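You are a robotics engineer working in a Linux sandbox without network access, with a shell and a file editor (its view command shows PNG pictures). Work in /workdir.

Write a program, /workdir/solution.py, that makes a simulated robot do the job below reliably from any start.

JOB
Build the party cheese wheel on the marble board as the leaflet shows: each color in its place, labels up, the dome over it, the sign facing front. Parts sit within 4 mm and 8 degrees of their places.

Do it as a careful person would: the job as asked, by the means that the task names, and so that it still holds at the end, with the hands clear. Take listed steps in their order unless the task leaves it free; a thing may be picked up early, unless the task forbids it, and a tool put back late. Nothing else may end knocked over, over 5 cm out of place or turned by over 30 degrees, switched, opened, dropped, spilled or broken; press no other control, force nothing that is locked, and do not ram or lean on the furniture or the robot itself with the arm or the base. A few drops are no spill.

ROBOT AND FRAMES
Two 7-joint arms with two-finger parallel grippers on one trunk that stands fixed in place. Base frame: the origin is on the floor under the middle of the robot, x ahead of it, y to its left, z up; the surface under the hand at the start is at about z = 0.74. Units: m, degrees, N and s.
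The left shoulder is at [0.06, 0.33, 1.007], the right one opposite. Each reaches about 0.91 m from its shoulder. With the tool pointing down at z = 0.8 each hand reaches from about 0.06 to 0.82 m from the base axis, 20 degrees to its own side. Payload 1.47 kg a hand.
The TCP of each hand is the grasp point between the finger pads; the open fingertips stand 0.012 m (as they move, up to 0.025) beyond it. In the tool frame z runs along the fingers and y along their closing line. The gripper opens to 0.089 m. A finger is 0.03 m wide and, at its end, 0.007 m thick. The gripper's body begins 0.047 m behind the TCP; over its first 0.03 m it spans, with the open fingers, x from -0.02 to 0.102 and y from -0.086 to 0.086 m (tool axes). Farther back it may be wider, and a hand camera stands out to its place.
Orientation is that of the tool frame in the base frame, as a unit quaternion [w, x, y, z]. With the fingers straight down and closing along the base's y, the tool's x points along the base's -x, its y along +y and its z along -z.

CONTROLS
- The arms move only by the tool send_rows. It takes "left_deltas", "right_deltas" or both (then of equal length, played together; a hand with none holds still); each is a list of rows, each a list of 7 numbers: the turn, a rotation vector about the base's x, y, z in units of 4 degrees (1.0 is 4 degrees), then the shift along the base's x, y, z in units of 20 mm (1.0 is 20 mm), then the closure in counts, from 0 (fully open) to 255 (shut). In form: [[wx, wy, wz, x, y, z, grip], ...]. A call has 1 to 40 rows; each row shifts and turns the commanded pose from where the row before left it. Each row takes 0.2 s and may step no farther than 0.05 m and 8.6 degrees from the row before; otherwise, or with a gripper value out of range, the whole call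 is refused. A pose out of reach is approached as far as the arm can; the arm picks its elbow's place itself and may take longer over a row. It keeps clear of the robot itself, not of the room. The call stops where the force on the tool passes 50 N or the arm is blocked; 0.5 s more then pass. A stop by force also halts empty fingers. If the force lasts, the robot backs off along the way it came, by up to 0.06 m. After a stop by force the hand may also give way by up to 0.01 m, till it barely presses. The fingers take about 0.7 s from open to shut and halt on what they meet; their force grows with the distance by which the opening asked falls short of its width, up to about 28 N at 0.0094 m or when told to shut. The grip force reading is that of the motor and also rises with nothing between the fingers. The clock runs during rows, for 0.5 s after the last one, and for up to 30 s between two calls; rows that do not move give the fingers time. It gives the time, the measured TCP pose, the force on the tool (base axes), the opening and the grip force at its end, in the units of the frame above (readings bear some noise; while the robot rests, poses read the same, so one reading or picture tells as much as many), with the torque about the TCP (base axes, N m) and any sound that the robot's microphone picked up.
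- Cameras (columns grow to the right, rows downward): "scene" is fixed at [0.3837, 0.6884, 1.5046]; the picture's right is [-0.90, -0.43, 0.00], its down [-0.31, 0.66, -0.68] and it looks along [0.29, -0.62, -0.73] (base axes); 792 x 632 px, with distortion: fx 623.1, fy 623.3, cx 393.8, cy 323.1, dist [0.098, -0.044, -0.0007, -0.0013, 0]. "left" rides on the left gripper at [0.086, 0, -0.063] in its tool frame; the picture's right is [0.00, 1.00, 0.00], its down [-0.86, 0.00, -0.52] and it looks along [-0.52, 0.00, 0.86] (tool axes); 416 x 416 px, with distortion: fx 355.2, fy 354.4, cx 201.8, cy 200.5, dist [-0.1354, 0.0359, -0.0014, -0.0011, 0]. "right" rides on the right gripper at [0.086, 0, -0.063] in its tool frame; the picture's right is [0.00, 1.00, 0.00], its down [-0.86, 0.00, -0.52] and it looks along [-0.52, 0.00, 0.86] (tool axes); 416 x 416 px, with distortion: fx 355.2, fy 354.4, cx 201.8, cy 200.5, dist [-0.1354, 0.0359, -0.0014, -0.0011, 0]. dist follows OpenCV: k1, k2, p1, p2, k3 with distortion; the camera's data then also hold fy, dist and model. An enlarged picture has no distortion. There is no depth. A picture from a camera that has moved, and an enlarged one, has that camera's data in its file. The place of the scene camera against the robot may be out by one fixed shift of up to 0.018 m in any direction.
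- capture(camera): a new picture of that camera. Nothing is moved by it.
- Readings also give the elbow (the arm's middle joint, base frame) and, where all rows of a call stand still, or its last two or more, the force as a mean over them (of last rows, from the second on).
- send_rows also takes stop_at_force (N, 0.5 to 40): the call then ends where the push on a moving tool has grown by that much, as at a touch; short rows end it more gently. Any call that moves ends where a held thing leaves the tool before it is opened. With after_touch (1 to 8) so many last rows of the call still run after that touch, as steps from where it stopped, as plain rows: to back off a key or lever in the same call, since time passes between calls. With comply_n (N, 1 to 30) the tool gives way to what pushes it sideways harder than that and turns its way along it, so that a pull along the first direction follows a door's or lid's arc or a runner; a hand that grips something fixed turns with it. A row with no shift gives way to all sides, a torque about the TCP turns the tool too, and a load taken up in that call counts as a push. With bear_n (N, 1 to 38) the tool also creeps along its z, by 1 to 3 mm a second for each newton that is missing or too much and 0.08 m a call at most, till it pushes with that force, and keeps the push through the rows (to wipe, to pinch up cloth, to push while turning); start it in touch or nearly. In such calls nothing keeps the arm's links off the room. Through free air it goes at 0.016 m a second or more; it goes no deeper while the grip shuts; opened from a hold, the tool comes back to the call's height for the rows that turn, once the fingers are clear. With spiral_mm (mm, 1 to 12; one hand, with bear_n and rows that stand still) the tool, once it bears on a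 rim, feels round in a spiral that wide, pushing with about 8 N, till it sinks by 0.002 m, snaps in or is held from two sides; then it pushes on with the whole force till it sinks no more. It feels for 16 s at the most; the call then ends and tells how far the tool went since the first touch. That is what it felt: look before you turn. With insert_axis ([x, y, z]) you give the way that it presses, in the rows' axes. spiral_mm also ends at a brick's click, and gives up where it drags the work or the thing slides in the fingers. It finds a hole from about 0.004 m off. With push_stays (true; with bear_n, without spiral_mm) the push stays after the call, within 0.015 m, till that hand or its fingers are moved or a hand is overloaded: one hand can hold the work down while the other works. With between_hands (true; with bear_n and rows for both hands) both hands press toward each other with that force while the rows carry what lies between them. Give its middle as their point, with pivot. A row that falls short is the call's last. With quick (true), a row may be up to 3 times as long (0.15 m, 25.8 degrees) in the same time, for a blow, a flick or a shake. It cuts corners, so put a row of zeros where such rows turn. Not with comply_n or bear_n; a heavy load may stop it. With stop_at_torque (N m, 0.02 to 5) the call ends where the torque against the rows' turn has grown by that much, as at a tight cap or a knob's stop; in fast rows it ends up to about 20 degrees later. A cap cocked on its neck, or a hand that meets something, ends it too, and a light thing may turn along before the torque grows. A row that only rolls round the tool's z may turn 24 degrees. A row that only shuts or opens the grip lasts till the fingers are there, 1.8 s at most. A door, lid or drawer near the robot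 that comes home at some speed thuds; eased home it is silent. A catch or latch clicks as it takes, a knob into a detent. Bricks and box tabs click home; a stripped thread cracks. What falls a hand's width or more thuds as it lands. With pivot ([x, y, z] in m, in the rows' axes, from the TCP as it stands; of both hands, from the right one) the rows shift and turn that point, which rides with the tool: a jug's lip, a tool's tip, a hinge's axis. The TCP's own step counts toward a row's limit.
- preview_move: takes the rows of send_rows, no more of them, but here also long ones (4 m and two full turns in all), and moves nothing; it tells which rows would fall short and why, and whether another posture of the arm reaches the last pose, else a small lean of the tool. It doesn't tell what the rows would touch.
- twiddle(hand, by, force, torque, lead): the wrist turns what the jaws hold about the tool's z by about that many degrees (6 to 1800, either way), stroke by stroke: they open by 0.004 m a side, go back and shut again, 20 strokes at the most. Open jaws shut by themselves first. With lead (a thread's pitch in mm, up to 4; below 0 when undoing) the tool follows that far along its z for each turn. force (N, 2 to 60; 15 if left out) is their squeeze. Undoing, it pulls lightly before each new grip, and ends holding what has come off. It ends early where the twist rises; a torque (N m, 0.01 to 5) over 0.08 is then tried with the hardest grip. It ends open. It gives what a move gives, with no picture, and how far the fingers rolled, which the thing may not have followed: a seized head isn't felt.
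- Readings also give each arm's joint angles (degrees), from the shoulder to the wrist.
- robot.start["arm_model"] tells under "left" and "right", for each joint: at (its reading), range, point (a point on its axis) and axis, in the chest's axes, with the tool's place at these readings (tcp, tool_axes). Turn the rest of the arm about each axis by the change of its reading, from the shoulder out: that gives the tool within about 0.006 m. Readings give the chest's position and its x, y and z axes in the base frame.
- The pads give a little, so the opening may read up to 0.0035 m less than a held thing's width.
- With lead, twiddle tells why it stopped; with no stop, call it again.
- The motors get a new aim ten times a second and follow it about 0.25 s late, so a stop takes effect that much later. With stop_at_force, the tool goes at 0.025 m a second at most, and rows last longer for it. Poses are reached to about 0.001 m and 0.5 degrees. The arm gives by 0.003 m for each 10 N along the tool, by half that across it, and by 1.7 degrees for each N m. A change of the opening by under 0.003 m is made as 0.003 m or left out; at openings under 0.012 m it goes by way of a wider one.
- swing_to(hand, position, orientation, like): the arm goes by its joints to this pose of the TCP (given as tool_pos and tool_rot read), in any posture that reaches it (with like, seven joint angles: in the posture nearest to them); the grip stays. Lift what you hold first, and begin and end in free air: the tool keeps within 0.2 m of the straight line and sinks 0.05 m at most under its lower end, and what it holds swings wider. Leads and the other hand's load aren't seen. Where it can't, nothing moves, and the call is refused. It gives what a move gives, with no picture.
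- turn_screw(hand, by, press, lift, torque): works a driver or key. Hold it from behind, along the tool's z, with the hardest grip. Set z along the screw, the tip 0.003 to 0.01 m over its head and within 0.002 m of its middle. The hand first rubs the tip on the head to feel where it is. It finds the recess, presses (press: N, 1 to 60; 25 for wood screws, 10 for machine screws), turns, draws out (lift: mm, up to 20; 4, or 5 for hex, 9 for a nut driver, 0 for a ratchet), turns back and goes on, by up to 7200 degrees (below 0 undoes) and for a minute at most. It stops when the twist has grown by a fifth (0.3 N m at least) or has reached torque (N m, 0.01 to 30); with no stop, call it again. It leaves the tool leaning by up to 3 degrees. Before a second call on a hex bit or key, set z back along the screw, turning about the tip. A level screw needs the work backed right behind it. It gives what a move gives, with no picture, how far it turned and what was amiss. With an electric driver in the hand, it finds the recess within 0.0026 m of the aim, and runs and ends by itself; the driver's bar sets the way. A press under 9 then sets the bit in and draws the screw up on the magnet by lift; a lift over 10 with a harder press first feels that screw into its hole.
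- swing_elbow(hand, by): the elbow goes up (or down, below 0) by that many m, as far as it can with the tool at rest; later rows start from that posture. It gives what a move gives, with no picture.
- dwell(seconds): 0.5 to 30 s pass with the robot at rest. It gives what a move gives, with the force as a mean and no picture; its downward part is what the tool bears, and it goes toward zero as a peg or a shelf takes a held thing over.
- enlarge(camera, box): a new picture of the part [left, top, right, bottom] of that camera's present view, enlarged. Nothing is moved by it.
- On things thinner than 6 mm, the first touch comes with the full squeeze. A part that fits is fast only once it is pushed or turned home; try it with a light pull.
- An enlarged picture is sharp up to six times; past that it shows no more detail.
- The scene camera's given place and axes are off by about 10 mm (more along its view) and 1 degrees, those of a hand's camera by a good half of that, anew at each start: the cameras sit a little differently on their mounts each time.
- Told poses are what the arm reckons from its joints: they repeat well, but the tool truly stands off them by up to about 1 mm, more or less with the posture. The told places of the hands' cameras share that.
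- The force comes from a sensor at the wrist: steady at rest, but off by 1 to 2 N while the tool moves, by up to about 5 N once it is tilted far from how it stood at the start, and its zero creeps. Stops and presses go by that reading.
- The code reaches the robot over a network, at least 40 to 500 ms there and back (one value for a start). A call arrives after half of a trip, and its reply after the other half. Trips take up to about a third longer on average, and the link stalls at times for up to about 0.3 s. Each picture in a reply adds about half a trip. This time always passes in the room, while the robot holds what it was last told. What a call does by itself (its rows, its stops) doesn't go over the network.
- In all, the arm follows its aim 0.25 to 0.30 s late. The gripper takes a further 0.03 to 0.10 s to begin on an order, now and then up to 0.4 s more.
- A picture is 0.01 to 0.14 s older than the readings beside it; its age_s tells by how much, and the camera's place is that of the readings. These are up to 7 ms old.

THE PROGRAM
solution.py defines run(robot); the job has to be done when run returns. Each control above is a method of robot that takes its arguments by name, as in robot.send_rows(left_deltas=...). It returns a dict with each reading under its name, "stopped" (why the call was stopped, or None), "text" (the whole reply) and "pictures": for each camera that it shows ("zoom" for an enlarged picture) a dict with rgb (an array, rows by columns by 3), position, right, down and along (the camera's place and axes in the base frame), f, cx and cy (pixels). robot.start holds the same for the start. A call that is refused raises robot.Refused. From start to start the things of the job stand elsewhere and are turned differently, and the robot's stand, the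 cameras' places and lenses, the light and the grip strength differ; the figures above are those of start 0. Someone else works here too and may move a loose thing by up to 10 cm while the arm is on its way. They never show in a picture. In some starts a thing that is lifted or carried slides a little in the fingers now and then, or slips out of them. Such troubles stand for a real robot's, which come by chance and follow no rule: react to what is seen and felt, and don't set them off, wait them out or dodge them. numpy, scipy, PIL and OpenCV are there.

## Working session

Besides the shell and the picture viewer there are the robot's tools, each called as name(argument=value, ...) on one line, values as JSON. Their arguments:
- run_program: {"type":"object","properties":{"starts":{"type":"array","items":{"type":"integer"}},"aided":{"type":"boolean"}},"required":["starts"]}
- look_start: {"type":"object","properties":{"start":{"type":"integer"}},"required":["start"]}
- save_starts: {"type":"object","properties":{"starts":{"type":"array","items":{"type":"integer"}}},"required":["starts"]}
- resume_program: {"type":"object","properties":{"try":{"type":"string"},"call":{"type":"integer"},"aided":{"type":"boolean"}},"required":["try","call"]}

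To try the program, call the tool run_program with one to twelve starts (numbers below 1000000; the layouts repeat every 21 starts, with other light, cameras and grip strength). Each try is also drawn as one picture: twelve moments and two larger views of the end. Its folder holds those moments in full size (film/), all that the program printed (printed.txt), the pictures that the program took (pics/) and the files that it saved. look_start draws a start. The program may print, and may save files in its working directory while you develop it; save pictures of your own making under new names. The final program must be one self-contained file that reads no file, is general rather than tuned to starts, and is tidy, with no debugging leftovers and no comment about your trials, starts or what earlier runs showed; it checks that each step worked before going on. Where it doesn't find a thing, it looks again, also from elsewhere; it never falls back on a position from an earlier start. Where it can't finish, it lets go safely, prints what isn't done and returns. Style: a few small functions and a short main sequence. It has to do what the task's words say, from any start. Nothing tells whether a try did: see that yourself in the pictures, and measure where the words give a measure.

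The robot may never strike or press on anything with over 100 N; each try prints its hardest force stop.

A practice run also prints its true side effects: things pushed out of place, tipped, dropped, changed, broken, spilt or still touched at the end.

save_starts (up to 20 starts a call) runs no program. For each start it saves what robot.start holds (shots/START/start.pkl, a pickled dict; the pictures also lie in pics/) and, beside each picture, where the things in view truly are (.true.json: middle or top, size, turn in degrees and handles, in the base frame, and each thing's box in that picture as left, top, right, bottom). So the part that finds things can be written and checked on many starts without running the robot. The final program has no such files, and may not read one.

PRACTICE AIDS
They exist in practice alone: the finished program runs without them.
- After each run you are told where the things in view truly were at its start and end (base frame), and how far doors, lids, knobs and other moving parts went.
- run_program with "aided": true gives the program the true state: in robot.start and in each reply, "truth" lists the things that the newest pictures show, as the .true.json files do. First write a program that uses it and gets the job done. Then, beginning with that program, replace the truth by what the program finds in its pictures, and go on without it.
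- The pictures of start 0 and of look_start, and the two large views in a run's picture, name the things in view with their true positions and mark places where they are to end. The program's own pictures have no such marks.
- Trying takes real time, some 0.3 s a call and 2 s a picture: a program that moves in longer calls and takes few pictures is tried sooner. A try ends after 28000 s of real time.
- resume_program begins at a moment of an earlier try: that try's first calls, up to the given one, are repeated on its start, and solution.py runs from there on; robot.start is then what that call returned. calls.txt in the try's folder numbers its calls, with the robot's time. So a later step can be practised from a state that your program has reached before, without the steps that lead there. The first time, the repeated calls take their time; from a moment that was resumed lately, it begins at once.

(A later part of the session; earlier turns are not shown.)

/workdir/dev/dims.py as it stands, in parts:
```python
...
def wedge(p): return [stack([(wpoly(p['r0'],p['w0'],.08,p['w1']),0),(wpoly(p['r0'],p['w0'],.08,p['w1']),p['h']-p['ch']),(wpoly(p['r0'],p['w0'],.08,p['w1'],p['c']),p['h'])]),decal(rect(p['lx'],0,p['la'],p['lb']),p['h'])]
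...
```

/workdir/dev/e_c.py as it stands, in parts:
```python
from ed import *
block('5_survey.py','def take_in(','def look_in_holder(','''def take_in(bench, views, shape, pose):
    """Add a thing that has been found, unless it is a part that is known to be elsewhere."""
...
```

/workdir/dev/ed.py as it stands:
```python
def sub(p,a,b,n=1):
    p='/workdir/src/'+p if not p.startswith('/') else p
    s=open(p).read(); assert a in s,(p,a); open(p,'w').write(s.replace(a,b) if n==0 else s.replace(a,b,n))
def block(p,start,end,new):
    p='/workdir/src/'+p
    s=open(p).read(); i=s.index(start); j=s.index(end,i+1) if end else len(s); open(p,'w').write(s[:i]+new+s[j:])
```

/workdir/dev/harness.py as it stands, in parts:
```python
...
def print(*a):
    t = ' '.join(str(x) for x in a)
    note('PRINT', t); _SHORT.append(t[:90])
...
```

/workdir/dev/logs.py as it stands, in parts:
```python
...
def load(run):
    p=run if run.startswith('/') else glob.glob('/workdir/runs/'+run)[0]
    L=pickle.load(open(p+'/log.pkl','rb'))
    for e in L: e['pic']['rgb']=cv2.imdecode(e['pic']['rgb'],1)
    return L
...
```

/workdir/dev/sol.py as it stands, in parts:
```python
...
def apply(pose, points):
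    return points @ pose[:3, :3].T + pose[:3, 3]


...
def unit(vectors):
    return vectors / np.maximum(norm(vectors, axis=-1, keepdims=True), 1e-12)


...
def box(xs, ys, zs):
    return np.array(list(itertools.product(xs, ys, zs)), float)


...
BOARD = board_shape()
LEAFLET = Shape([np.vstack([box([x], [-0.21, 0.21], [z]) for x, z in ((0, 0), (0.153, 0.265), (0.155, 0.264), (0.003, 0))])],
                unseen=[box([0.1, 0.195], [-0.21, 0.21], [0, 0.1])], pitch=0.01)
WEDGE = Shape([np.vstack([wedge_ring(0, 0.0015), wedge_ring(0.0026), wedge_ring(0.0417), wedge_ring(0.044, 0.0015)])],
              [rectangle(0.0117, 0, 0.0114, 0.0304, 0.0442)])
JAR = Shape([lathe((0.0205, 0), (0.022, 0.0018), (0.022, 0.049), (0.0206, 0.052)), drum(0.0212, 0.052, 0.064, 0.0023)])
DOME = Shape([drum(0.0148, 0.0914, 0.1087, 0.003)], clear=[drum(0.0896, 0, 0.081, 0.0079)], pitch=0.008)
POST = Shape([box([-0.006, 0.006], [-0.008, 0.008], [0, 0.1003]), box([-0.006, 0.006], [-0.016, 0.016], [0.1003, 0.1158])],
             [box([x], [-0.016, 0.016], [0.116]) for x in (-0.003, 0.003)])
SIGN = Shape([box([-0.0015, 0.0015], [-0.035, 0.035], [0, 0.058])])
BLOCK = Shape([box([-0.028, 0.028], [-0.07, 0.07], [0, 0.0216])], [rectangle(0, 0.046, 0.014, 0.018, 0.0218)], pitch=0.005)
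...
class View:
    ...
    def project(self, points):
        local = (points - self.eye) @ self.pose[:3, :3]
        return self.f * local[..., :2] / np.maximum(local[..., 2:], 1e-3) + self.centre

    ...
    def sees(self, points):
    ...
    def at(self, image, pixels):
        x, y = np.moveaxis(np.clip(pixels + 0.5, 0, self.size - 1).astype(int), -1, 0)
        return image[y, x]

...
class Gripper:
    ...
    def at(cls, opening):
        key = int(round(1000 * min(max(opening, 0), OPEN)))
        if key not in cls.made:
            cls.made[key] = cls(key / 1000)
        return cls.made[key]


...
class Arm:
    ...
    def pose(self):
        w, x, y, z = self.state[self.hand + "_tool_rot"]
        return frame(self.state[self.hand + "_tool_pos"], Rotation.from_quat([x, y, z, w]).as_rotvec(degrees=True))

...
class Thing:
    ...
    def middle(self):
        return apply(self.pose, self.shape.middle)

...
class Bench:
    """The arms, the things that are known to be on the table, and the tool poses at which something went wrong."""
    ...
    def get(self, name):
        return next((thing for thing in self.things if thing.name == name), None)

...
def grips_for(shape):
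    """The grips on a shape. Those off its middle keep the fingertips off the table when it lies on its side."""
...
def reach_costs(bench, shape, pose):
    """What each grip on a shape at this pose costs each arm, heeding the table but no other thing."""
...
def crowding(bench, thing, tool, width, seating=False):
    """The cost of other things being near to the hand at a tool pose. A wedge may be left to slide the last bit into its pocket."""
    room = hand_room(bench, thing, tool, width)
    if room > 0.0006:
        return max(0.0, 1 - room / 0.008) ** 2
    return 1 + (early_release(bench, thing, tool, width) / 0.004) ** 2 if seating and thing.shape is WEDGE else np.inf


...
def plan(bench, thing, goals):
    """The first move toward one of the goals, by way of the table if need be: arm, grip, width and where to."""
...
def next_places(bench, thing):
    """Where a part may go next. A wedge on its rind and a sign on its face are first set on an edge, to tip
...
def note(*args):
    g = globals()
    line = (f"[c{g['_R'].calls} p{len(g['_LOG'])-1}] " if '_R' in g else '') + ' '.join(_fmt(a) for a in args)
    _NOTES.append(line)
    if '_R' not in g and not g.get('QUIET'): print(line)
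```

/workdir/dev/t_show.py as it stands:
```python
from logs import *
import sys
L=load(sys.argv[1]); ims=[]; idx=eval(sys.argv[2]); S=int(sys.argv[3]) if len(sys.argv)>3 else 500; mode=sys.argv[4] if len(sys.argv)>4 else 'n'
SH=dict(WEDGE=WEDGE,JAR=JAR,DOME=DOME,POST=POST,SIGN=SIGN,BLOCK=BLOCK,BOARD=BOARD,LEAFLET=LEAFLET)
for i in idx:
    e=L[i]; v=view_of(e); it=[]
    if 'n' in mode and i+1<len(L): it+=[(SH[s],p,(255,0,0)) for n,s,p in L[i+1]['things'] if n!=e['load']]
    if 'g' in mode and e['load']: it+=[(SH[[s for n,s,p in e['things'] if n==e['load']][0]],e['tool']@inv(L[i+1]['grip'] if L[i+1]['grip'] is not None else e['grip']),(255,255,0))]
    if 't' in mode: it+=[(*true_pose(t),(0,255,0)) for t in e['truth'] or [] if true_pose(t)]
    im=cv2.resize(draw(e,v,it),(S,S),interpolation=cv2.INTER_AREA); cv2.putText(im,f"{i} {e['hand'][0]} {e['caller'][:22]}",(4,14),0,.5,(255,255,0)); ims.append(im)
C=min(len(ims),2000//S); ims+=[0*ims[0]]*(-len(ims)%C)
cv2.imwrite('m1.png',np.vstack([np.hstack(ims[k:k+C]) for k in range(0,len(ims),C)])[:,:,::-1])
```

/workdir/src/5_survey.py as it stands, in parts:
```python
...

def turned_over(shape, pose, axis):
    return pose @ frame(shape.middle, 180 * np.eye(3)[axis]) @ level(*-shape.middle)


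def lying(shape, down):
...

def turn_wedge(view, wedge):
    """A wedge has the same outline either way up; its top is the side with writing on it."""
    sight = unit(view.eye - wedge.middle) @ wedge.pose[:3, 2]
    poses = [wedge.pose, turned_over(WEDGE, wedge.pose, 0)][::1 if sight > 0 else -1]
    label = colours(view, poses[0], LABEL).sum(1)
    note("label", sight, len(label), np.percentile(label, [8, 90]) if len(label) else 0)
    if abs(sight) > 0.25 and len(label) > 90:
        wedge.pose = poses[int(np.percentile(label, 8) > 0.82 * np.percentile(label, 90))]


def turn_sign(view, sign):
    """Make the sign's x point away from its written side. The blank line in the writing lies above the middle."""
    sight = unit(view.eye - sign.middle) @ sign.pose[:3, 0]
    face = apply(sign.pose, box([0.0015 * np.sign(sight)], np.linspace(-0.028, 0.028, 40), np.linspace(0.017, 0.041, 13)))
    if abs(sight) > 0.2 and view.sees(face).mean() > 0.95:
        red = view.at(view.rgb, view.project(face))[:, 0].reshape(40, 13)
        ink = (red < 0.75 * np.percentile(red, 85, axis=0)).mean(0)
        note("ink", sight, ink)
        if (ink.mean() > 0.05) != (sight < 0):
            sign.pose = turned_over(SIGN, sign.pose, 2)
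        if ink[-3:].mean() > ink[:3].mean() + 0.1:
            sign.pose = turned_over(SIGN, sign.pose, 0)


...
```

View /workdir/dev/m1.png

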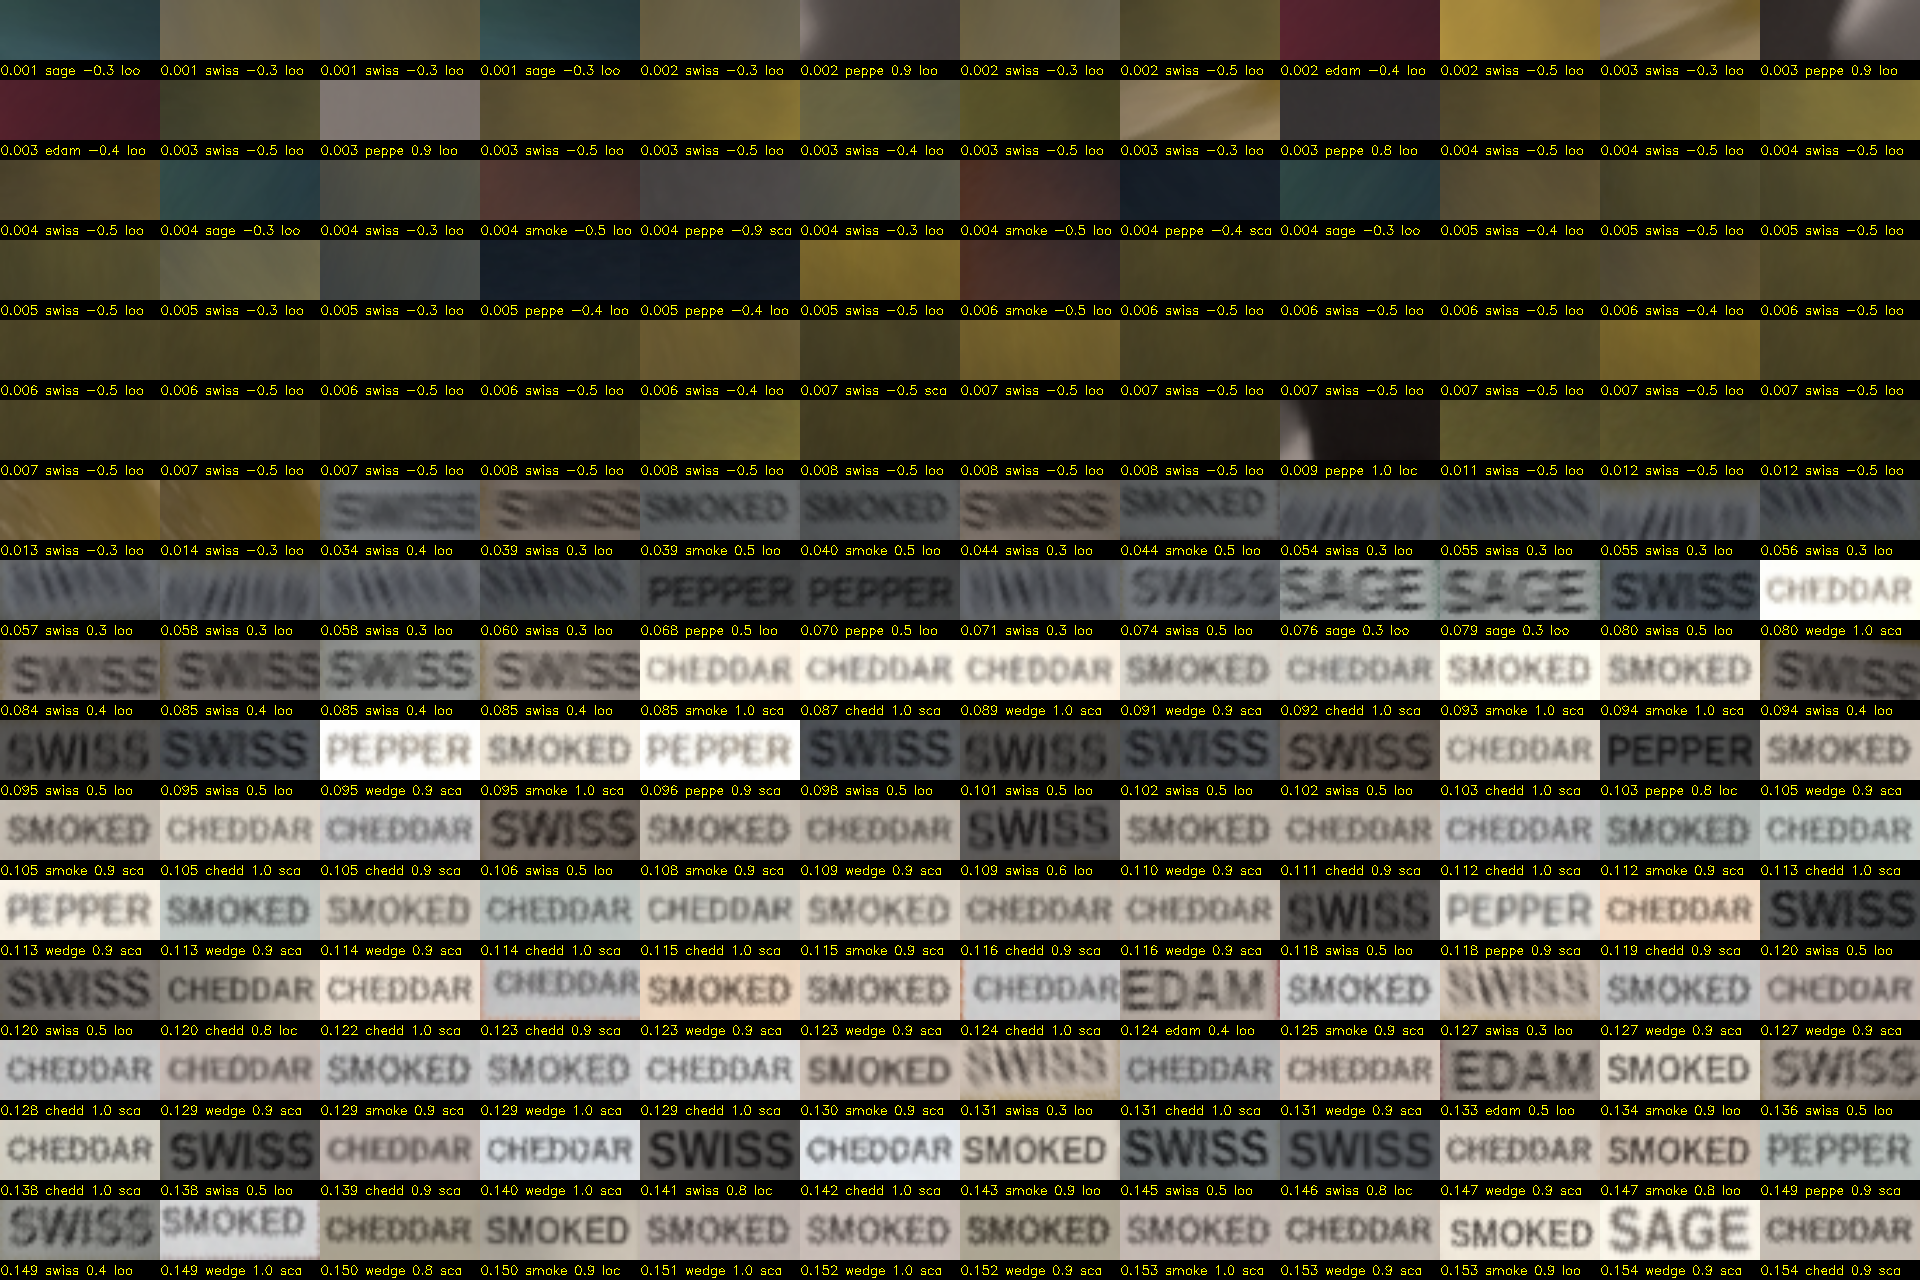

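```bash
cd /workdir/dev; cat > e_f.py <<'EOF'
from ed import *
block('5_survey.py','def turn_wedge(','def turn_sign(','''def turn_wedge(view, wedge):
    """A wedge has the same outline either way up; its top is the side with the thin dark strokes of writing."""
    sight = unit(view.eye - wedge.middle) @ wedge.pose[:3, 2]
    poses = [wedge.pose, turned_over(WEDGE, wedge.pose, 0)][::1 if sight > 0 else -1]
    label = apply(poses[0], WRITING)
    if abs(sight) > 0.25 and view.sees(label).mean() > 0.87:
        shades = view.at(view.rgb, view.project(label)).min(1).reshape(18, 57)
        ink = cv2.morphologyEx(shades, cv2.MORPH_BLACKHAT, np.ones((1, 9))).mean() / view.rgb.mean()
        note("label", sight, float(ink))
        wedge.pose = poses[int(ink < 0.02 + 0.025 * abs(sight))]


''')
sub('5_survey.py','\n\n\ndef turned_over(','\nWRITING = box(np.linspace(0.0075, 0.016, 18), np.linspace(-0.014, 0.014, 57), [0.044])\n\n\ndef turned_over(')
EOF
python3 e_f.py; ./build.sh; cat > t_rind.py <<'EOF'
from t_plan import *
SH=dict(WEDGE=WEDGE,JAR=JAR,DOME=DOME,POST=POST,SIGN=SIGN,BLOCK=BLOCK,BOARD=BOARD,LEAFLET=LEAFLET)
L=load('022_start13')
for i in (48,75):
    b=Bench(R); b.things=[Thing(n,SH[s],p) for n,s,p in L[i]['things']]
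    th=b.get('swiss'); print(th.pose.round(3),[(t.name,t.middle[:2].round(2).tolist()) for t in b.things])
    grips,widths,costs=grips_for(WEDGE)
    c=reach_costs(b,WEDGE,th.pose); ok=np.flatnonzero(np.isfinite(c)); 
    cr={k:crowding(b,th,th.pose@grips[k%len(grips)],widths[k%len(grips)]) for k in ok}
    print(len(ok),sum(np.isfinite(v) for v in cr.values()))
    print(sorted({(widths[k%len(grips)],round(np.degrees(np.arcsin((th.pose@grips[k%len(grips)])[2,0]))),round(np.degrees(np.arcsin((th.pose@grips[k%len(grips)])[2,1])))) for k in ok if np.isfinite(cr[k])}))
    print(len(next_places(b,th)))
    try: print(plan(b,th,next_places(b,th)))
    except Trouble as t: print(t)
EOF
python3 t_rind.py; python3 t_show.py '022_start13' "[44,45,46,47]" 500 n
```

```text
[[-0.057  0.99   0.133  0.64 ]
 [-0.005  0.133 -0.991 -0.27 ]
 [-0.998 -0.057 -0.003  0.766]
 [ 0.     0.     0.     1.   ]] [('board', [0.62, -0.1]), ('leaflet', [0.9, -0.13]), ('smoked', [0.67, 0.09]), ('dome', [0.85, 0.23]), ('pepper', [0.46, 0.07]), ('cheddar', [0.41, 0.16]), ('wine', [0.44, -0.27]), ('brie', [0.4, -0.07]), ('jar', [0.73, -0.26]), ('block', [0.76, -0.45]), ('sage', [0.55, -0.48]), ('edam', [0.53, -0.36]), ('post', [0.65, -0.38]), ('sign', [0.76, -0.47]), ('swiss', [0.64, -0.29])]
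16 5
[(np.float64(0.044), -18, 0), (np.float64(0.044), 27, 0)]
96
no grip takes it there
[[-0.058  0.989  0.134  0.641]
 [-0.006  0.134 -0.991 -0.27 ]
 [-0.998 -0.058 -0.002  0.766]
 [ 0.     0.     0.     1.   ]] [('board', [0.62, -0.1]), ('leaflet', [0.9, -0.13]), ('smoked', [0.67, 0.09]), ('dome', [0.85, 0.23]), ('pepper', [0.46, 0.07]), ('cheddar', [0.41, 0.16]), ('wine', [0.44, -0.27]), ('brie', [0.4, -0.07]), ('jar', [0.56, 0.14]), ('block', [0.76, -0.45]), ('sage', [0.55, -0.48]), ('edam', [0.54, -0.36]), ('post', [0.4, -0.4]), ('sign', [0.76, -0.47]), ('swiss', [0.64, -0.29])]
16 16
[(np.float64(0.044), -18, 0), (np.float64(0.044), -3, 0), (np.float64(0.044), 12, 0), (np.float64(0.044), 27, 0)]
96
no grip takes it there
```

View /workdir/dev/m1.png

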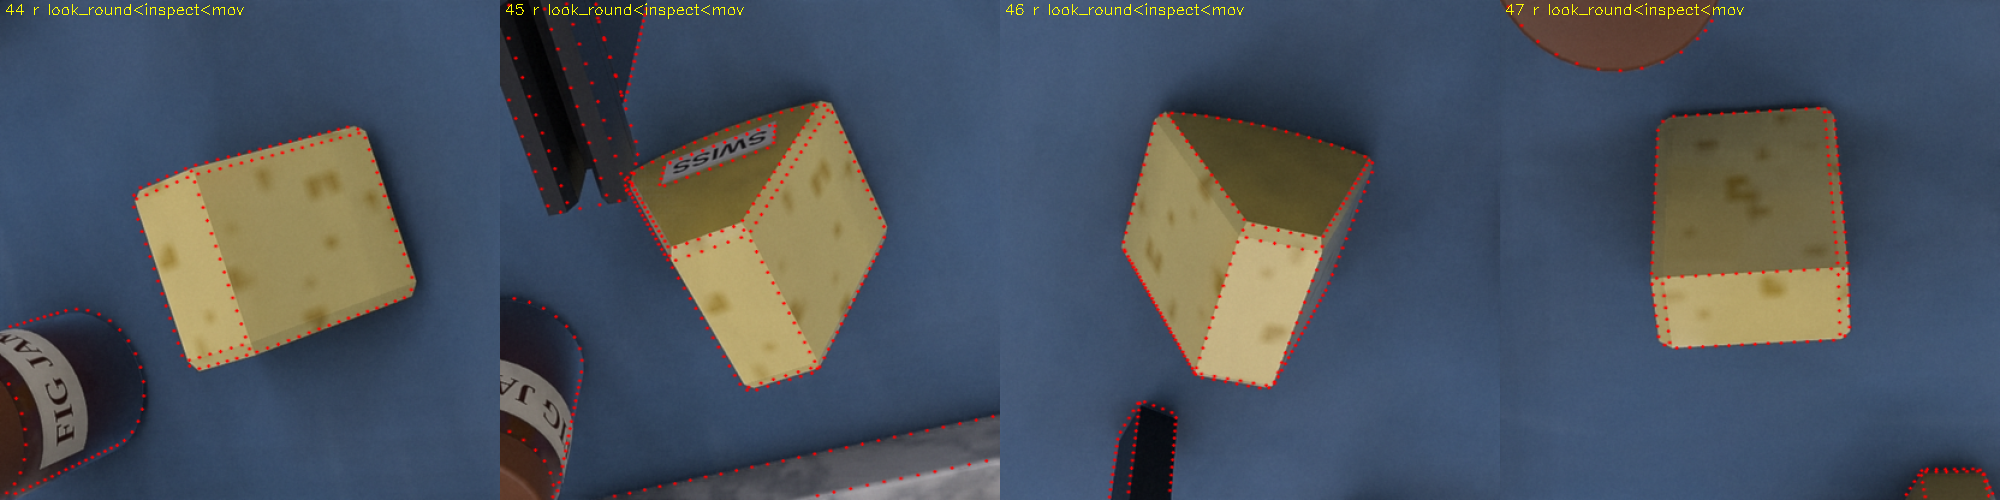

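```bash
cd /workdir && wc -l src/*.py && cat src/1_geometry.py src/2_vision.py
```

```text
  193 src/1_geometry.py
  242 src/2_vision.py
  239 src/3_arm.py
  128 src/4_bench.py
  392 src/5_survey.py
  134 src/6_plan.py
  270 src/7_handling.py
 1598 total
"""Build the party cheese wheel on the marble board, in the order of the leaflet.

Every thing is known by its shape. The hand cameras are calibrated on the board, the shapes are
found in their pictures, and each part is looked at again before it is gripped, while it is held
and after it is let go. Poses are 4 x 4 matrices in the base frame; units are m and degrees.
"""
import collections
import contextlib
import copy
import functools
import itertools
from dataclasses import dataclass, field

import cv2
import numpy as np
from numpy.linalg import inv, norm
from scipy.ndimage import gaussian_filter
from scipy.optimize import least_squares, linear_sum_assignment
from scipy.spatial import ConvexHull
from scipy.spatial.transform import Rotation

TABLE = 0.74
UP = np.array([0.0, 0.0, 1.0])


class Trouble(Exception):
    """A step did not work out, and has to be looked at anew."""


class NoGrip(Trouble):
    """There is no grip that takes a thing where it has to go."""


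class GiveUp(Exception):
    """The job cannot be finished."""


# ---------------------------------------------------------------- poses

def frame(shift=(0, 0, 0), turn=(0, 0, 0)):
    pose = np.eye(4)
    pose[:3, :3] = Rotation.from_rotvec(np.asarray(turn, float), degrees=True).as_matrix()
    pose[:3, 3] = shift
    return pose


def level(x=0.0, y=0.0, z=0.0, yaw=0.0):
    c, s = np.cos(np.radians(yaw)), np.sin(np.radians(yaw))
    return np.array([[c, -s, 0, x], [s, c, 0, y], [0, 0, 1, z], [0, 0, 0, 1.0]])


def moved(pose, shift):
    return level(*shift) @ pose


def apply(pose, points):
    return points @ pose[:3, :3].T + pose[:3, 3]


def turn_between(a, b):
    """The rotation vector, in base axes, that turns pose a into pose b."""
    return Rotation.from_matrix(b[:3, :3] @ a[:3, :3].T).as_rotvec(degrees=True)


def gap(a, b):
    return norm(b[:3, 3] - a[:3, 3]), norm(turn_between(a, b))


def heading(pose):
    return np.degrees(np.arctan2(-pose[0, 1], pose[1, 1]))


def wrap(angle):
    return (angle + 180) % 360 - 180


def unit(vectors):
    return vectors / np.maximum(norm(vectors, axis=-1, keepdims=True), 1e-12)


# ---------------------------------------------------------------- shapes

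def box(xs, ys, zs):
    return np.array(list(itertools.product(xs, ys, zs)), float)


def flat(outline, z):
    return np.column_stack([outline, np.full(len(outline), z)])


def rectangle(x, y, length, width, z):
    return flat([x, y] + np.array([[-1, -1], [1, -1], [1, 1], [-1, 1], [-1, -1]]) * [length / 2, width / 2], z)


def arc(radius, z, half=180.0, steps=32):
    angles = np.radians(np.linspace(-half, half, steps + 1))
    return flat(radius * np.column_stack([np.cos(angles), np.sin(angles)]), z)


def lathe(*profile):
    return np.vstack([arc(radius, z)[1:] for radius, z in profile])


def drum(radius, bottom, top, rounding):
    shoulder = np.radians([0, 22.5, 45, 67.5, 90])
    return lathe((radius, bottom), *zip(radius - rounding * (1 - np.cos(shoulder)), top - rounding * (1 - np.sin(shoulder))))


def hull_edges(corners):
    """The edges of a convex solid: both ends, and the normals of the two faces that meet there."""
    hull = ConvexHull(corners)
    normals = hull.equations[:, :3]
    for i, others in enumerate(hull.neighbors):
        for k, j in enumerate(others):
            if j > i and normals[i] @ normals[j] < 0.9995:
                yield *corners[np.delete(hull.simplices[i], k)], normals[i], normals[j]


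def hull_planes(corners):
    return np.unique(ConvexHull(corners).equations.round(6), axis=0)


def sample_edges(edges, pitch):
    """Points along the edges, and the index of the edge that each lies on."""
    counts = [max(1, round(norm(edge[1] - edge[0]) / pitch)) for edge in edges]
    points = [a + np.outer((np.arange(n) + 0.5) / n, b - a) for (a, b, *_), n in zip(edges, counts)]
    return np.vstack(points), np.repeat(np.arange(len(edges)), counts)


class Shape:
    """Convex solids with lines marked on their tops. Clear solids hide nothing; unseen ones only take up room."""

    def __init__(self, solids, marks=(), clear=(), unseen=(), pitch=0.003):
        edges = [edge for solid in (*solids, *clear) for edge in hull_edges(solid)]
        lines = [(a, b, UP, UP) for mark in marks for a, b in zip(mark, mark[1:])]
        self.points, index = sample_edges(edges + lines, pitch)
        table = np.array(edges + lines)[index]
        self.tangents = unit(table[:, 1] - table[:, 0])
        self.normals = table[:, 2:]
        self.sharp = (index >= len(edges)) | ((table[:, 2] * table[:, 3]).sum(1) < 0.87)
        self.opaque = [hull_planes(solid) for solid in solids]
        self.bulk = self.opaque + [hull_planes(solid) for solid in (*clear, *unseen)]
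        self.corners = np.vstack([*solids, *clear, *unseen])
        skin = np.vstack([self.corners, sample_edges(edges, 0.008)[0]])
        self.skin = skin[np.unique((skin / 0.004).round(), axis=0, return_index=True)[1]]
        seen = np.vstack([*solids, *clear])
        self.middle = (seen.min(0) + seen.max(0)) / 2
        self.girth = np.sort(np.ptp(seen, axis=0))[0]
        self.radius = norm(seen - self.middle, axis=1).max()
        self.span = norm(self.corners - self.middle, axis=1).max()

    def distance(self, pose, points):
        """How far the points are from the shape, at the least; below zero inside it."""
        local = apply(inv(pose), points)
        far = norm(local - self.middle, axis=1) - self.span
        near = far < 0.05
        if near.any():
            far[near] = np.min([(local[near] @ p[:, :3].T + p[:, 3]).max(1) for p in self.bulk], axis=0)
        return far


def wedge_ring(z, inset=0.0):
    rind = arc(0.0799 - inset, z, np.degrees(np.arcsin((0.0286 - 1.3 * inset) / (0.0799 - inset))), 6)
    return np.vstack([rind, box([0.0281 + inset], np.array([-1, 1]) * (0.0095 - 0.67 * inset), [z])]) - [WEDGE_RADIUS, 0, 0]


def board_shape():
    """The board's origin lies under the middle of the wheel, with x toward the socket."""
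    def slab(bottom, top):
        return np.vstack([apply(level(0.018 + 0.11 * x, 0.085 * y, 0, np.degrees(np.arctan2(y, x))), arc(0.0199, z, 45, 4))
                          for x, y, z in box([-1, 1], [-1, 1], [bottom, top])])

    spokes = [apply(level(yaw=22.5 + 45 * k), box([0.031, 0.078], [y], [0.0277])) for k in range(8) for y in (-0.0012, 0.0012)]
    rings = [arc(0.0845, 0.032, steps=64), arc(0.081, 0.032, steps=64), arc(0.0271, 0.032), arc(0.0232, 0.032)]
    return Shape([slab(0.0015, 0.019), box([SOCKET - 0.0158, SOCKET + 0.0158], [-0.0178, 0.0178], [0.02, 0.0458])],
                 [rectangle(SOCKET, 0, 0.0124, 0.016, 0.046), rectangle(-0.101, 0, 0.0158, 0.1, 0.0201), *spokes, *rings],
                 unseen=[slab(0, 0.02), lathe((0.085, 0.02), (0.085, 0.032))], pitch=0.005)


WEDGE_RADIUS, SOCKET = 0.054, 0.122
BOARD = board_shape()
LEAFLET = Shape([np.vstack([box([x], [-0.21, 0.21], [z]) for x, z in ((0, 0), (0.153, 0.265), (0.155, 0.264), (0.003, 0))])],
                unseen=[box([0.1, 0.195], [-0.21, 0.21], [0, 0.1])], pitch=0.01)
WEDGE = Shape([np.vstack([wedge_ring(0, 0.0015), wedge_ring(0.0026), wedge_ring(0.0417), wedge_ring(0.044, 0.0015)])],
              [rectangle(0.0117, 0, 0.0114, 0.0304, 0.0442)])
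JAR = Shape([lathe((0.0205, 0), (0.022, 0.0018), (0.022, 0.049), (0.0206, 0.052)), drum(0.0212, 0.052, 0.064, 0.0023)])
DOME = Shape([drum(0.0148, 0.0914, 0.1087, 0.003)], clear=[drum(0.0896, 0, 0.081, 0.0079)], pitch=0.008)
POST = Shape([box([-0.006, 0.006], [-0.008, 0.008], [0, 0.1003]), box([-0.006, 0.006], [-0.016, 0.016], [0.1003, 0.1158])],
             [box([x], [-0.016, 0.016], [0.116]) for x in (-0.003, 0.003)])
SIGN = Shape([box([-0.0015, 0.0015], [-0.035, 0.035], [0, 0.058])])
BLOCK = Shape([box([-0.028, 0.028], [-0.07, 0.07], [0, 0.0216])], [rectangle(0, 0.046, 0.014, 0.018, 0.0218)], pitch=0.005)
SIGN_IN_BLOCK = level(0.0006, -0.024, 0.010)
SIGN_IN_POST = level(z=0.104)


# ---------------------------------------------------------------- pictures

# How far a fit may shift (m) and turn (degrees) a shape along and about x, y and z.
ON_TABLE = (0.02, 0.02, 0.0002, 0.1, 0.1, 20)
ANY_WAY = (0.01, 0.01, 0.01, 5, 5, 10)
WIDE = (0.01, 0.01, 0.01, 15, 15, 15)
SEATED = (0.005, 0.005, 0.003, 3, 3, 5)
IN_SLOT = (0.005, 0.005, 0.0003, 0.3, 4, 3)
IN_HAND = (0.005, 0.0008, 0.005, 1, 8, 1.5)


def hidden(points, eye, solids, swell):
    """Which points the solids, grown by swell, hide from the eye."""
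    result = np.zeros(len(points), bool)
    for planes in solids:
        height = points @ planes[:, :3].T + planes[:, 3] - swell
        slope = (eye - points) @ planes[:, :3].T
        crossing = -height / np.where(np.abs(slope) < 1e-12, 1e-12, slope)
        result |= np.where(slope < 0, crossing, 0).max(1).clip(0) < np.where(slope >= 0, crossing, 1).min(1).clip(max=1)
    return result


class View:
    """An undistorted picture, the told and the true place of its camera, and what is known to block its sight."""

    def __init__(self, picture, told, mount, screens):
        self.told, self.pose = told, told @ mount
        self.eye = self.pose[:3, 3]
        self.f, self.centre = picture["f"], np.array([picture["cx"], picture["cy"]])
        self.rgb = cv2.GaussianBlur(picture["rgb"].astype(np.float32), (0, 0), 0.8)
        self.size = np.array(self.rgb.shape[1::-1])
        self.screens = list(screens)
        self.tone = np.sqrt(self.rgb / max(self.rgb.mean(), 40.0) + 0.03)
        self.edges = self._edge_map()
        self.solid = self._not_table()

    def _edge_map(self):
        """Edge strength from 0 to 1, with twice the edge's direction as its phase."""
        tone = cv2.GaussianBlur(self.tone, (0, 0), 0.7)
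        slope = (cv2.Sobel(tone, cv2.CV_32F, 1, 0) + 1j * cv2.Sobel(tone, cv2.CV_32F, 0, 1)) / 8
        doubled = (slope ** 2).sum(2)
        return doubled / (np.abs(doubled) + 0.012 ** 2)

    def _not_table(self):
        """From 0 on the blue table top to 1 on everything else."""
        red, green, blue = np.moveaxis(self.rgb + 4, 2, 0)
        blueness = np.minimum((green - red) / (green + red), (blue - green) / (blue + green))
        table = (blueness > 0.05) & (green > 35)
        if table.mean() < 0.02:
            return np.ones_like(green)
        pale = (0.7 - blueness / np.median(blueness[table])) / 0.3
        dark = (0.65 - green / np.median(green[table])) / 0.15
        return np.maximum(pale, dark).clip(0, 1)

    def project(self, points):
        local = (points - self.eye) @ self.pose[:3, :3]
        return self.f * local[..., :2] / np.maximum(local[..., 2:], 1e-3) + self.centre

    def ground(self, pixels, z):
        rays = flat((pixels - self.centre) / self.f, 1) @ self.pose[:3, :3].T
        return self.eye + rays * (z - self.eye[2]) / np.minimum(rays[:, 2:], -0.05)

    def metres_per_pixel(self, points):
        return np.maximum((points - self.eye) @ self.pose[:3, 2], 0.01) / self.f

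    def sees(self, points):
        pixels = self.project(points)
        seen = ((pixels > 2) & (pixels < self.size - 3)).all(1)
        for shape, pose in self.screens:
            eye, local = apply(inv(pose), self.eye), apply(inv(pose), points)
            near = seen & (norm(np.cross(unit(local - eye), shape.middle - eye), axis=1) < shape.radius + 0.002)
            if near.any():
                seen[near] = ~hidden(local[near], eye, shape.opaque, 0.0008)
        return seen

    def at(self, image, pixels):
        x, y = np.moveaxis(np.clip(pixels + 0.5, 0, self.size - 1).astype(int), -1, 0)
        return image[y, x]

    def outline(self, shape, pose):
        """The shape's edge points in sight: places, pixels, outward normals, which of them lie on
        its silhouette, and what share they are of those that face the camera."""
        eye = apply(inv(pose), self.eye)
        facing = np.einsum("nkj,nj->nk", shape.normals, eye - shape.points) > 0
        rim = facing[:, 0] != facing[:, 1]
        index = np.flatnonzero(rim | (facing[:, 0] & shape.sharp))
        index = index[~hidden(shape.points[index], eye, shape.opaque, -1e-4)]
        seen = self.sees(apply(pose, shape.points[index]))
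        index = index[seen]
        points = apply(pose, shape.points[index])
        pixels = self.project(points)
        along = unit(self.project(points + 1e-4 * shape.tangents[index] @ pose[:3, :3].T) - pixels)
        outward = self.project(points + 1e-4 * shape.normals[index].sum(1) @ pose[:3, :3].T) - pixels
        normals = along[:, ::-1] * [1, -1]
        normals[(normals * outward).sum(1) < 0] *= -1
        return points, pixels, normals, rim[index], seen.sum() / max(len(seen), 1)

    def seek_edges(self, pixels, normals, window):
        """For each pixel, how far along its normal the likeliest edge lies, and how clear it is."""
        steps = np.arange(-np.ceil(window) - 1, np.ceil(window) + 1.1, 0.5)
        profile = 0
        for side in (-1.2, 0, 1.2):
            line = (pixels + side * normals[:, ::-1] * [1, -1])[:, None] + steps[:, None] * normals[:, None]
            profile += cv2.remap(self.tone, line.astype(np.float32), None, cv2.INTER_LINEAR, borderMode=cv2.BORDER_REPLICATE) / 3
        slope = norm(profile[:, 2:] - profile[:, :-2], axis=2)
        before, here, after, steps = slope[:, :-2], slope[:, 1:-1], slope[:, 2:], steps[2:-2]
        merit = ((here >= before) & (here > after)) * np.sqrt(here) * np.exp(-(steps / window) ** 2)
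        best = np.arange(len(pixels)), merit.argmax(1)
        fine = (before - after)[best] / np.minimum((before - 2 * here + after)[best], -1e-9) / 4
        return steps[best[1]] + fine.clip(-0.5, 0.5), (merit[best] > 0) * (here[best] / 0.02).clip(0, 1) ** 2


def rate(view, shape, pose, on_table=False, shifts=np.zeros((1, 2))):
    """How well the picture shows the shape there, up to 1, for each shift in pixels."""
    points, pixels, normals, rim, share = view.outline(shape, pose)
    if rim.sum() < 12 or share < (0.7 if on_table else 0.25 * (len(points) < 60)):
        return np.zeros(len(shifts))
    places = pixels + shifts[:, None]
    score = (view.at(view.edges, places) * (normals @ [1, -1j]) ** 2).real.mean(1)
    step = normals[rim] * np.maximum(0.0014 / view.metres_per_pixel(points[rim]), 1.5)[:, None]
    inside, outside = places[:, rim] - step, places[:, rim] + 2 * step
    if on_table and shape is not DOME:
        score = (score + (view.at(view.solid, inside) - view.at(view.solid, outside)).mean(1)) / 2
    if shape is SIGN:
        red, green, _ = np.moveaxis(view.at(view.rgb, inside), 2, 0)
        score *= (1.5 * (red > 1.2 * green).mean(1)).clip(0, 1)
    return score


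def fit(views, shape, pose, slack, window=0.005, axes=np.eye(4)):
    """Move the shape, as far as the slack about the given axes allows, till its edges lie on those seen."""
    pivot = moved(axes, apply(pose, shape.middle) - axes[:3, 3])
    scale = np.r_[slack[:3], np.radians(slack[3:])]
    total = np.zeros(6)
    for reach in np.geomspace(window, 0.0008, 6):
        rows = []
        for view in views:
            points, pixels, normals, _, _ = view.outline(shape, pose)
            if len(points) < 12:
                continue
            size = view.metres_per_pixel(points)
            offsets, clear = view.seek_edges(pixels, normals, max(2.0, reach / size.mean()))
            ray = -(normals * (pixels - view.centre)).sum(1) / view.f
            push = np.column_stack([normals, ray]) @ view.pose[:3, :3].T @ pivot[:3, :3]
            noise = np.maximum(max(reach / 4, 0.0002), 0.4 * size)
            rows.append(np.column_stack([push / noise[:, None], np.cross(apply(inv(pivot), points), push) / noise[:, None],
                                         offsets * size / noise, clear * min(1, 40 / len(points))]))
        if not rows:
            break
        jacobian, errors, trust = np.split(np.vstack(rows), [6, 7], axis=1)
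        jacobian, step = jacobian * scale, np.zeros(6)
        for _ in range(6):
            weights = trust[:, 0] / (1 + (errors[:, 0] - jacobian @ step) ** 2 / 2)
            step = np.linalg.solve(jacobian.T * weights @ jacobian + np.eye(6), jacobian.T @ (weights * errors[:, 0]) - total)
        total += step
        pose = pivot @ frame(step[:3] * scale[:3], step[3:] * slack[3:]) @ inv(pivot) @ pose
    return pose


def best_of(views, shape, poses, on_table=False):
    """The highest score that any of the poses gets, and that pose."""
    scores = [np.mean([rate(view, shape, pose, on_table)[0] for view in views] or [0]) for pose in poses]
    return max(scores), poses[np.argmax(scores)]


def search(view, shape, poses, reach, slack=ON_TABLE, on_table=False, axes=np.eye(4)):
    """The best fit, and its score, of the shape at any of the poses, shifted level by up to reach."""
    middle = apply(poses[0], shape.middle)
    grid = flat(box(*[np.linspace(-reach, reach, 19)] * 2, [0])[:, :2], 0)
    shifts = view.project(middle + grid) - view.project(middle)
    scores = np.array([rate(view, shape, pose, on_table, shifts) for pose in poses])
    fits = [fit([view], shape, moved(poses[k], grid[scores[k].argmax()]), slack, max(0.004, reach / 5), axes)
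            for k in np.argsort(-scores.max(1))[:3]]
    return best_of([view], shape, fits, on_table)


def roughened(view):
    """The view with its edges spread over a few millimetres, and with nothing to block its sight."""
    rough, spread = copy.copy(view), 0.002 / view.metres_per_pixel(view.ground(view.size[None] / 2, TABLE))[0]
    edges = gaussian_filter(view.edges, spread) * spread
    rough.edges, rough.screens = edges / np.maximum(np.abs(edges), 1), []
    return rough


def rate_roughly(view, shape, pose, spots):
    """How well the edges suit a shape that is turned like the pose, with its middle at each of the spots."""
    _, pixels, normals, _, _ = view.outline(shape, pose)
    every = len(pixels) // 40 + 1
    shifts = view.project(spots) - view.project(apply(pose, shape.middle))
    matches = (view.at(view.edges, pixels[::every] + shifts[:, None]) * (normals[::every] @ [1, -1j]) ** 2).real
    return matches.sum(1) / max(matches.shape[1], 20)


def sight_any_way(views, shape, spots):
    """Likely poses of a shape that lies any way up at any height, in line with one of the spots in the first view."""
    top, *sides = map(roughened, views)
    centre = top.ground(top.size[None] / 2, spots[0, 2])[0]
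    poses = [frame(centre, turn) @ level(*-shape.middle) for turn in Rotation.random(3000, 0).as_rotvec(degrees=True)]
    scores = np.array([rate_roughly(top, shape, pose, spots) for pose in poses])
    pairs = [(k, at) for at in range(len(spots)) for k in np.argsort(-scores[:, at])[:6]]
    found = []
    for k, at in sorted(pairs, key=lambda pair: -scores[pair])[:600]:
        pose = frame(top.eye, np.degrees(np.cross(unit(centre - top.eye), unit(spots[at] - top.eye)))) @ level(*-top.eye) @ poses[k]
        middle = apply(pose, shape.middle)
        lowest = TABLE + middle[2] - apply(pose, shape.corners)[:, 2].min()
        ray = np.vstack([top.ground(top.project(middle)[None], lowest + height) for height in np.arange(-0.004, 0.07, 0.004)])
        totals = scores[k, at] + sum(rate_roughly(view, shape, moved(pose, ray[5] - middle), ray) for view in sides)
        found.append((np.max(totals), moved(pose, ray[np.argmax(totals)] - middle)))
    found.sort(key=lambda item: -item[0])
    return [fit(views, shape, fit(views, shape, pose, WIDE, 0.008), ANY_WAY, 0.003) for _, pose in found[:40]]


def spun(shape, rest, point, count):
    """The shape in a resting pose, with its middle over the point, turned every way."""
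    middle = apply(rest, shape.middle)
    return [level(*point[:2], 0, yaw) @ moved(rest, [-middle[0], -middle[1], 0]) for yaw in np.arange(count) * 360 / count]


def blobs(view):
    """The pixels in the middle of whatever stands on the table, thickest first, with their thickness."""
    count, labels, stats, _ = cv2.connectedComponentsWithStats((view.solid < 0.5).astype(np.uint8))
    large = [k for k in range(1, count) if stats[k, cv2.CC_STAT_AREA] > 0.02 * labels.size]
    if not large:
        return
    top = np.zeros(labels.shape, np.uint8)
    cv2.fillConvexPoly(top, cv2.convexHull(cv2.findNonZero(np.isin(labels, large).astype(np.uint8))), 1)
    filled = cv2.morphologyEx((view.solid >= 0.5).astype(np.uint8), cv2.MORPH_CLOSE, np.ones((5, 5)))
    depth = cv2.distanceTransform(np.pad(top & filled, 1), cv2.DIST_L2, 5)[1:-1, 1:-1]
    ridge = np.where(depth >= cv2.dilate(depth, np.ones((3, 3))) - 0.5, depth, 0)
    while ridge.max() > 1.5:
        pixel = np.array(np.unravel_index(ridge.argmax(), ridge.shape)[::-1])
        size = view.metres_per_pixel(view.ground(pixel[None], TABLE + 0.03))[0]
        yield pixel, 2 * ridge.max() * size
        cv2.circle(ridge, pixel.tolist(), int(max(0.018 / size, 0.8 * ridge.max())), 0, -1)


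def colours(view, pose, points):
    """The colours at those of a thing's points that are in sight."""
    points = apply(pose, points)
    return view.at(view.rgb, view.project(points[view.sees(points)]))
```

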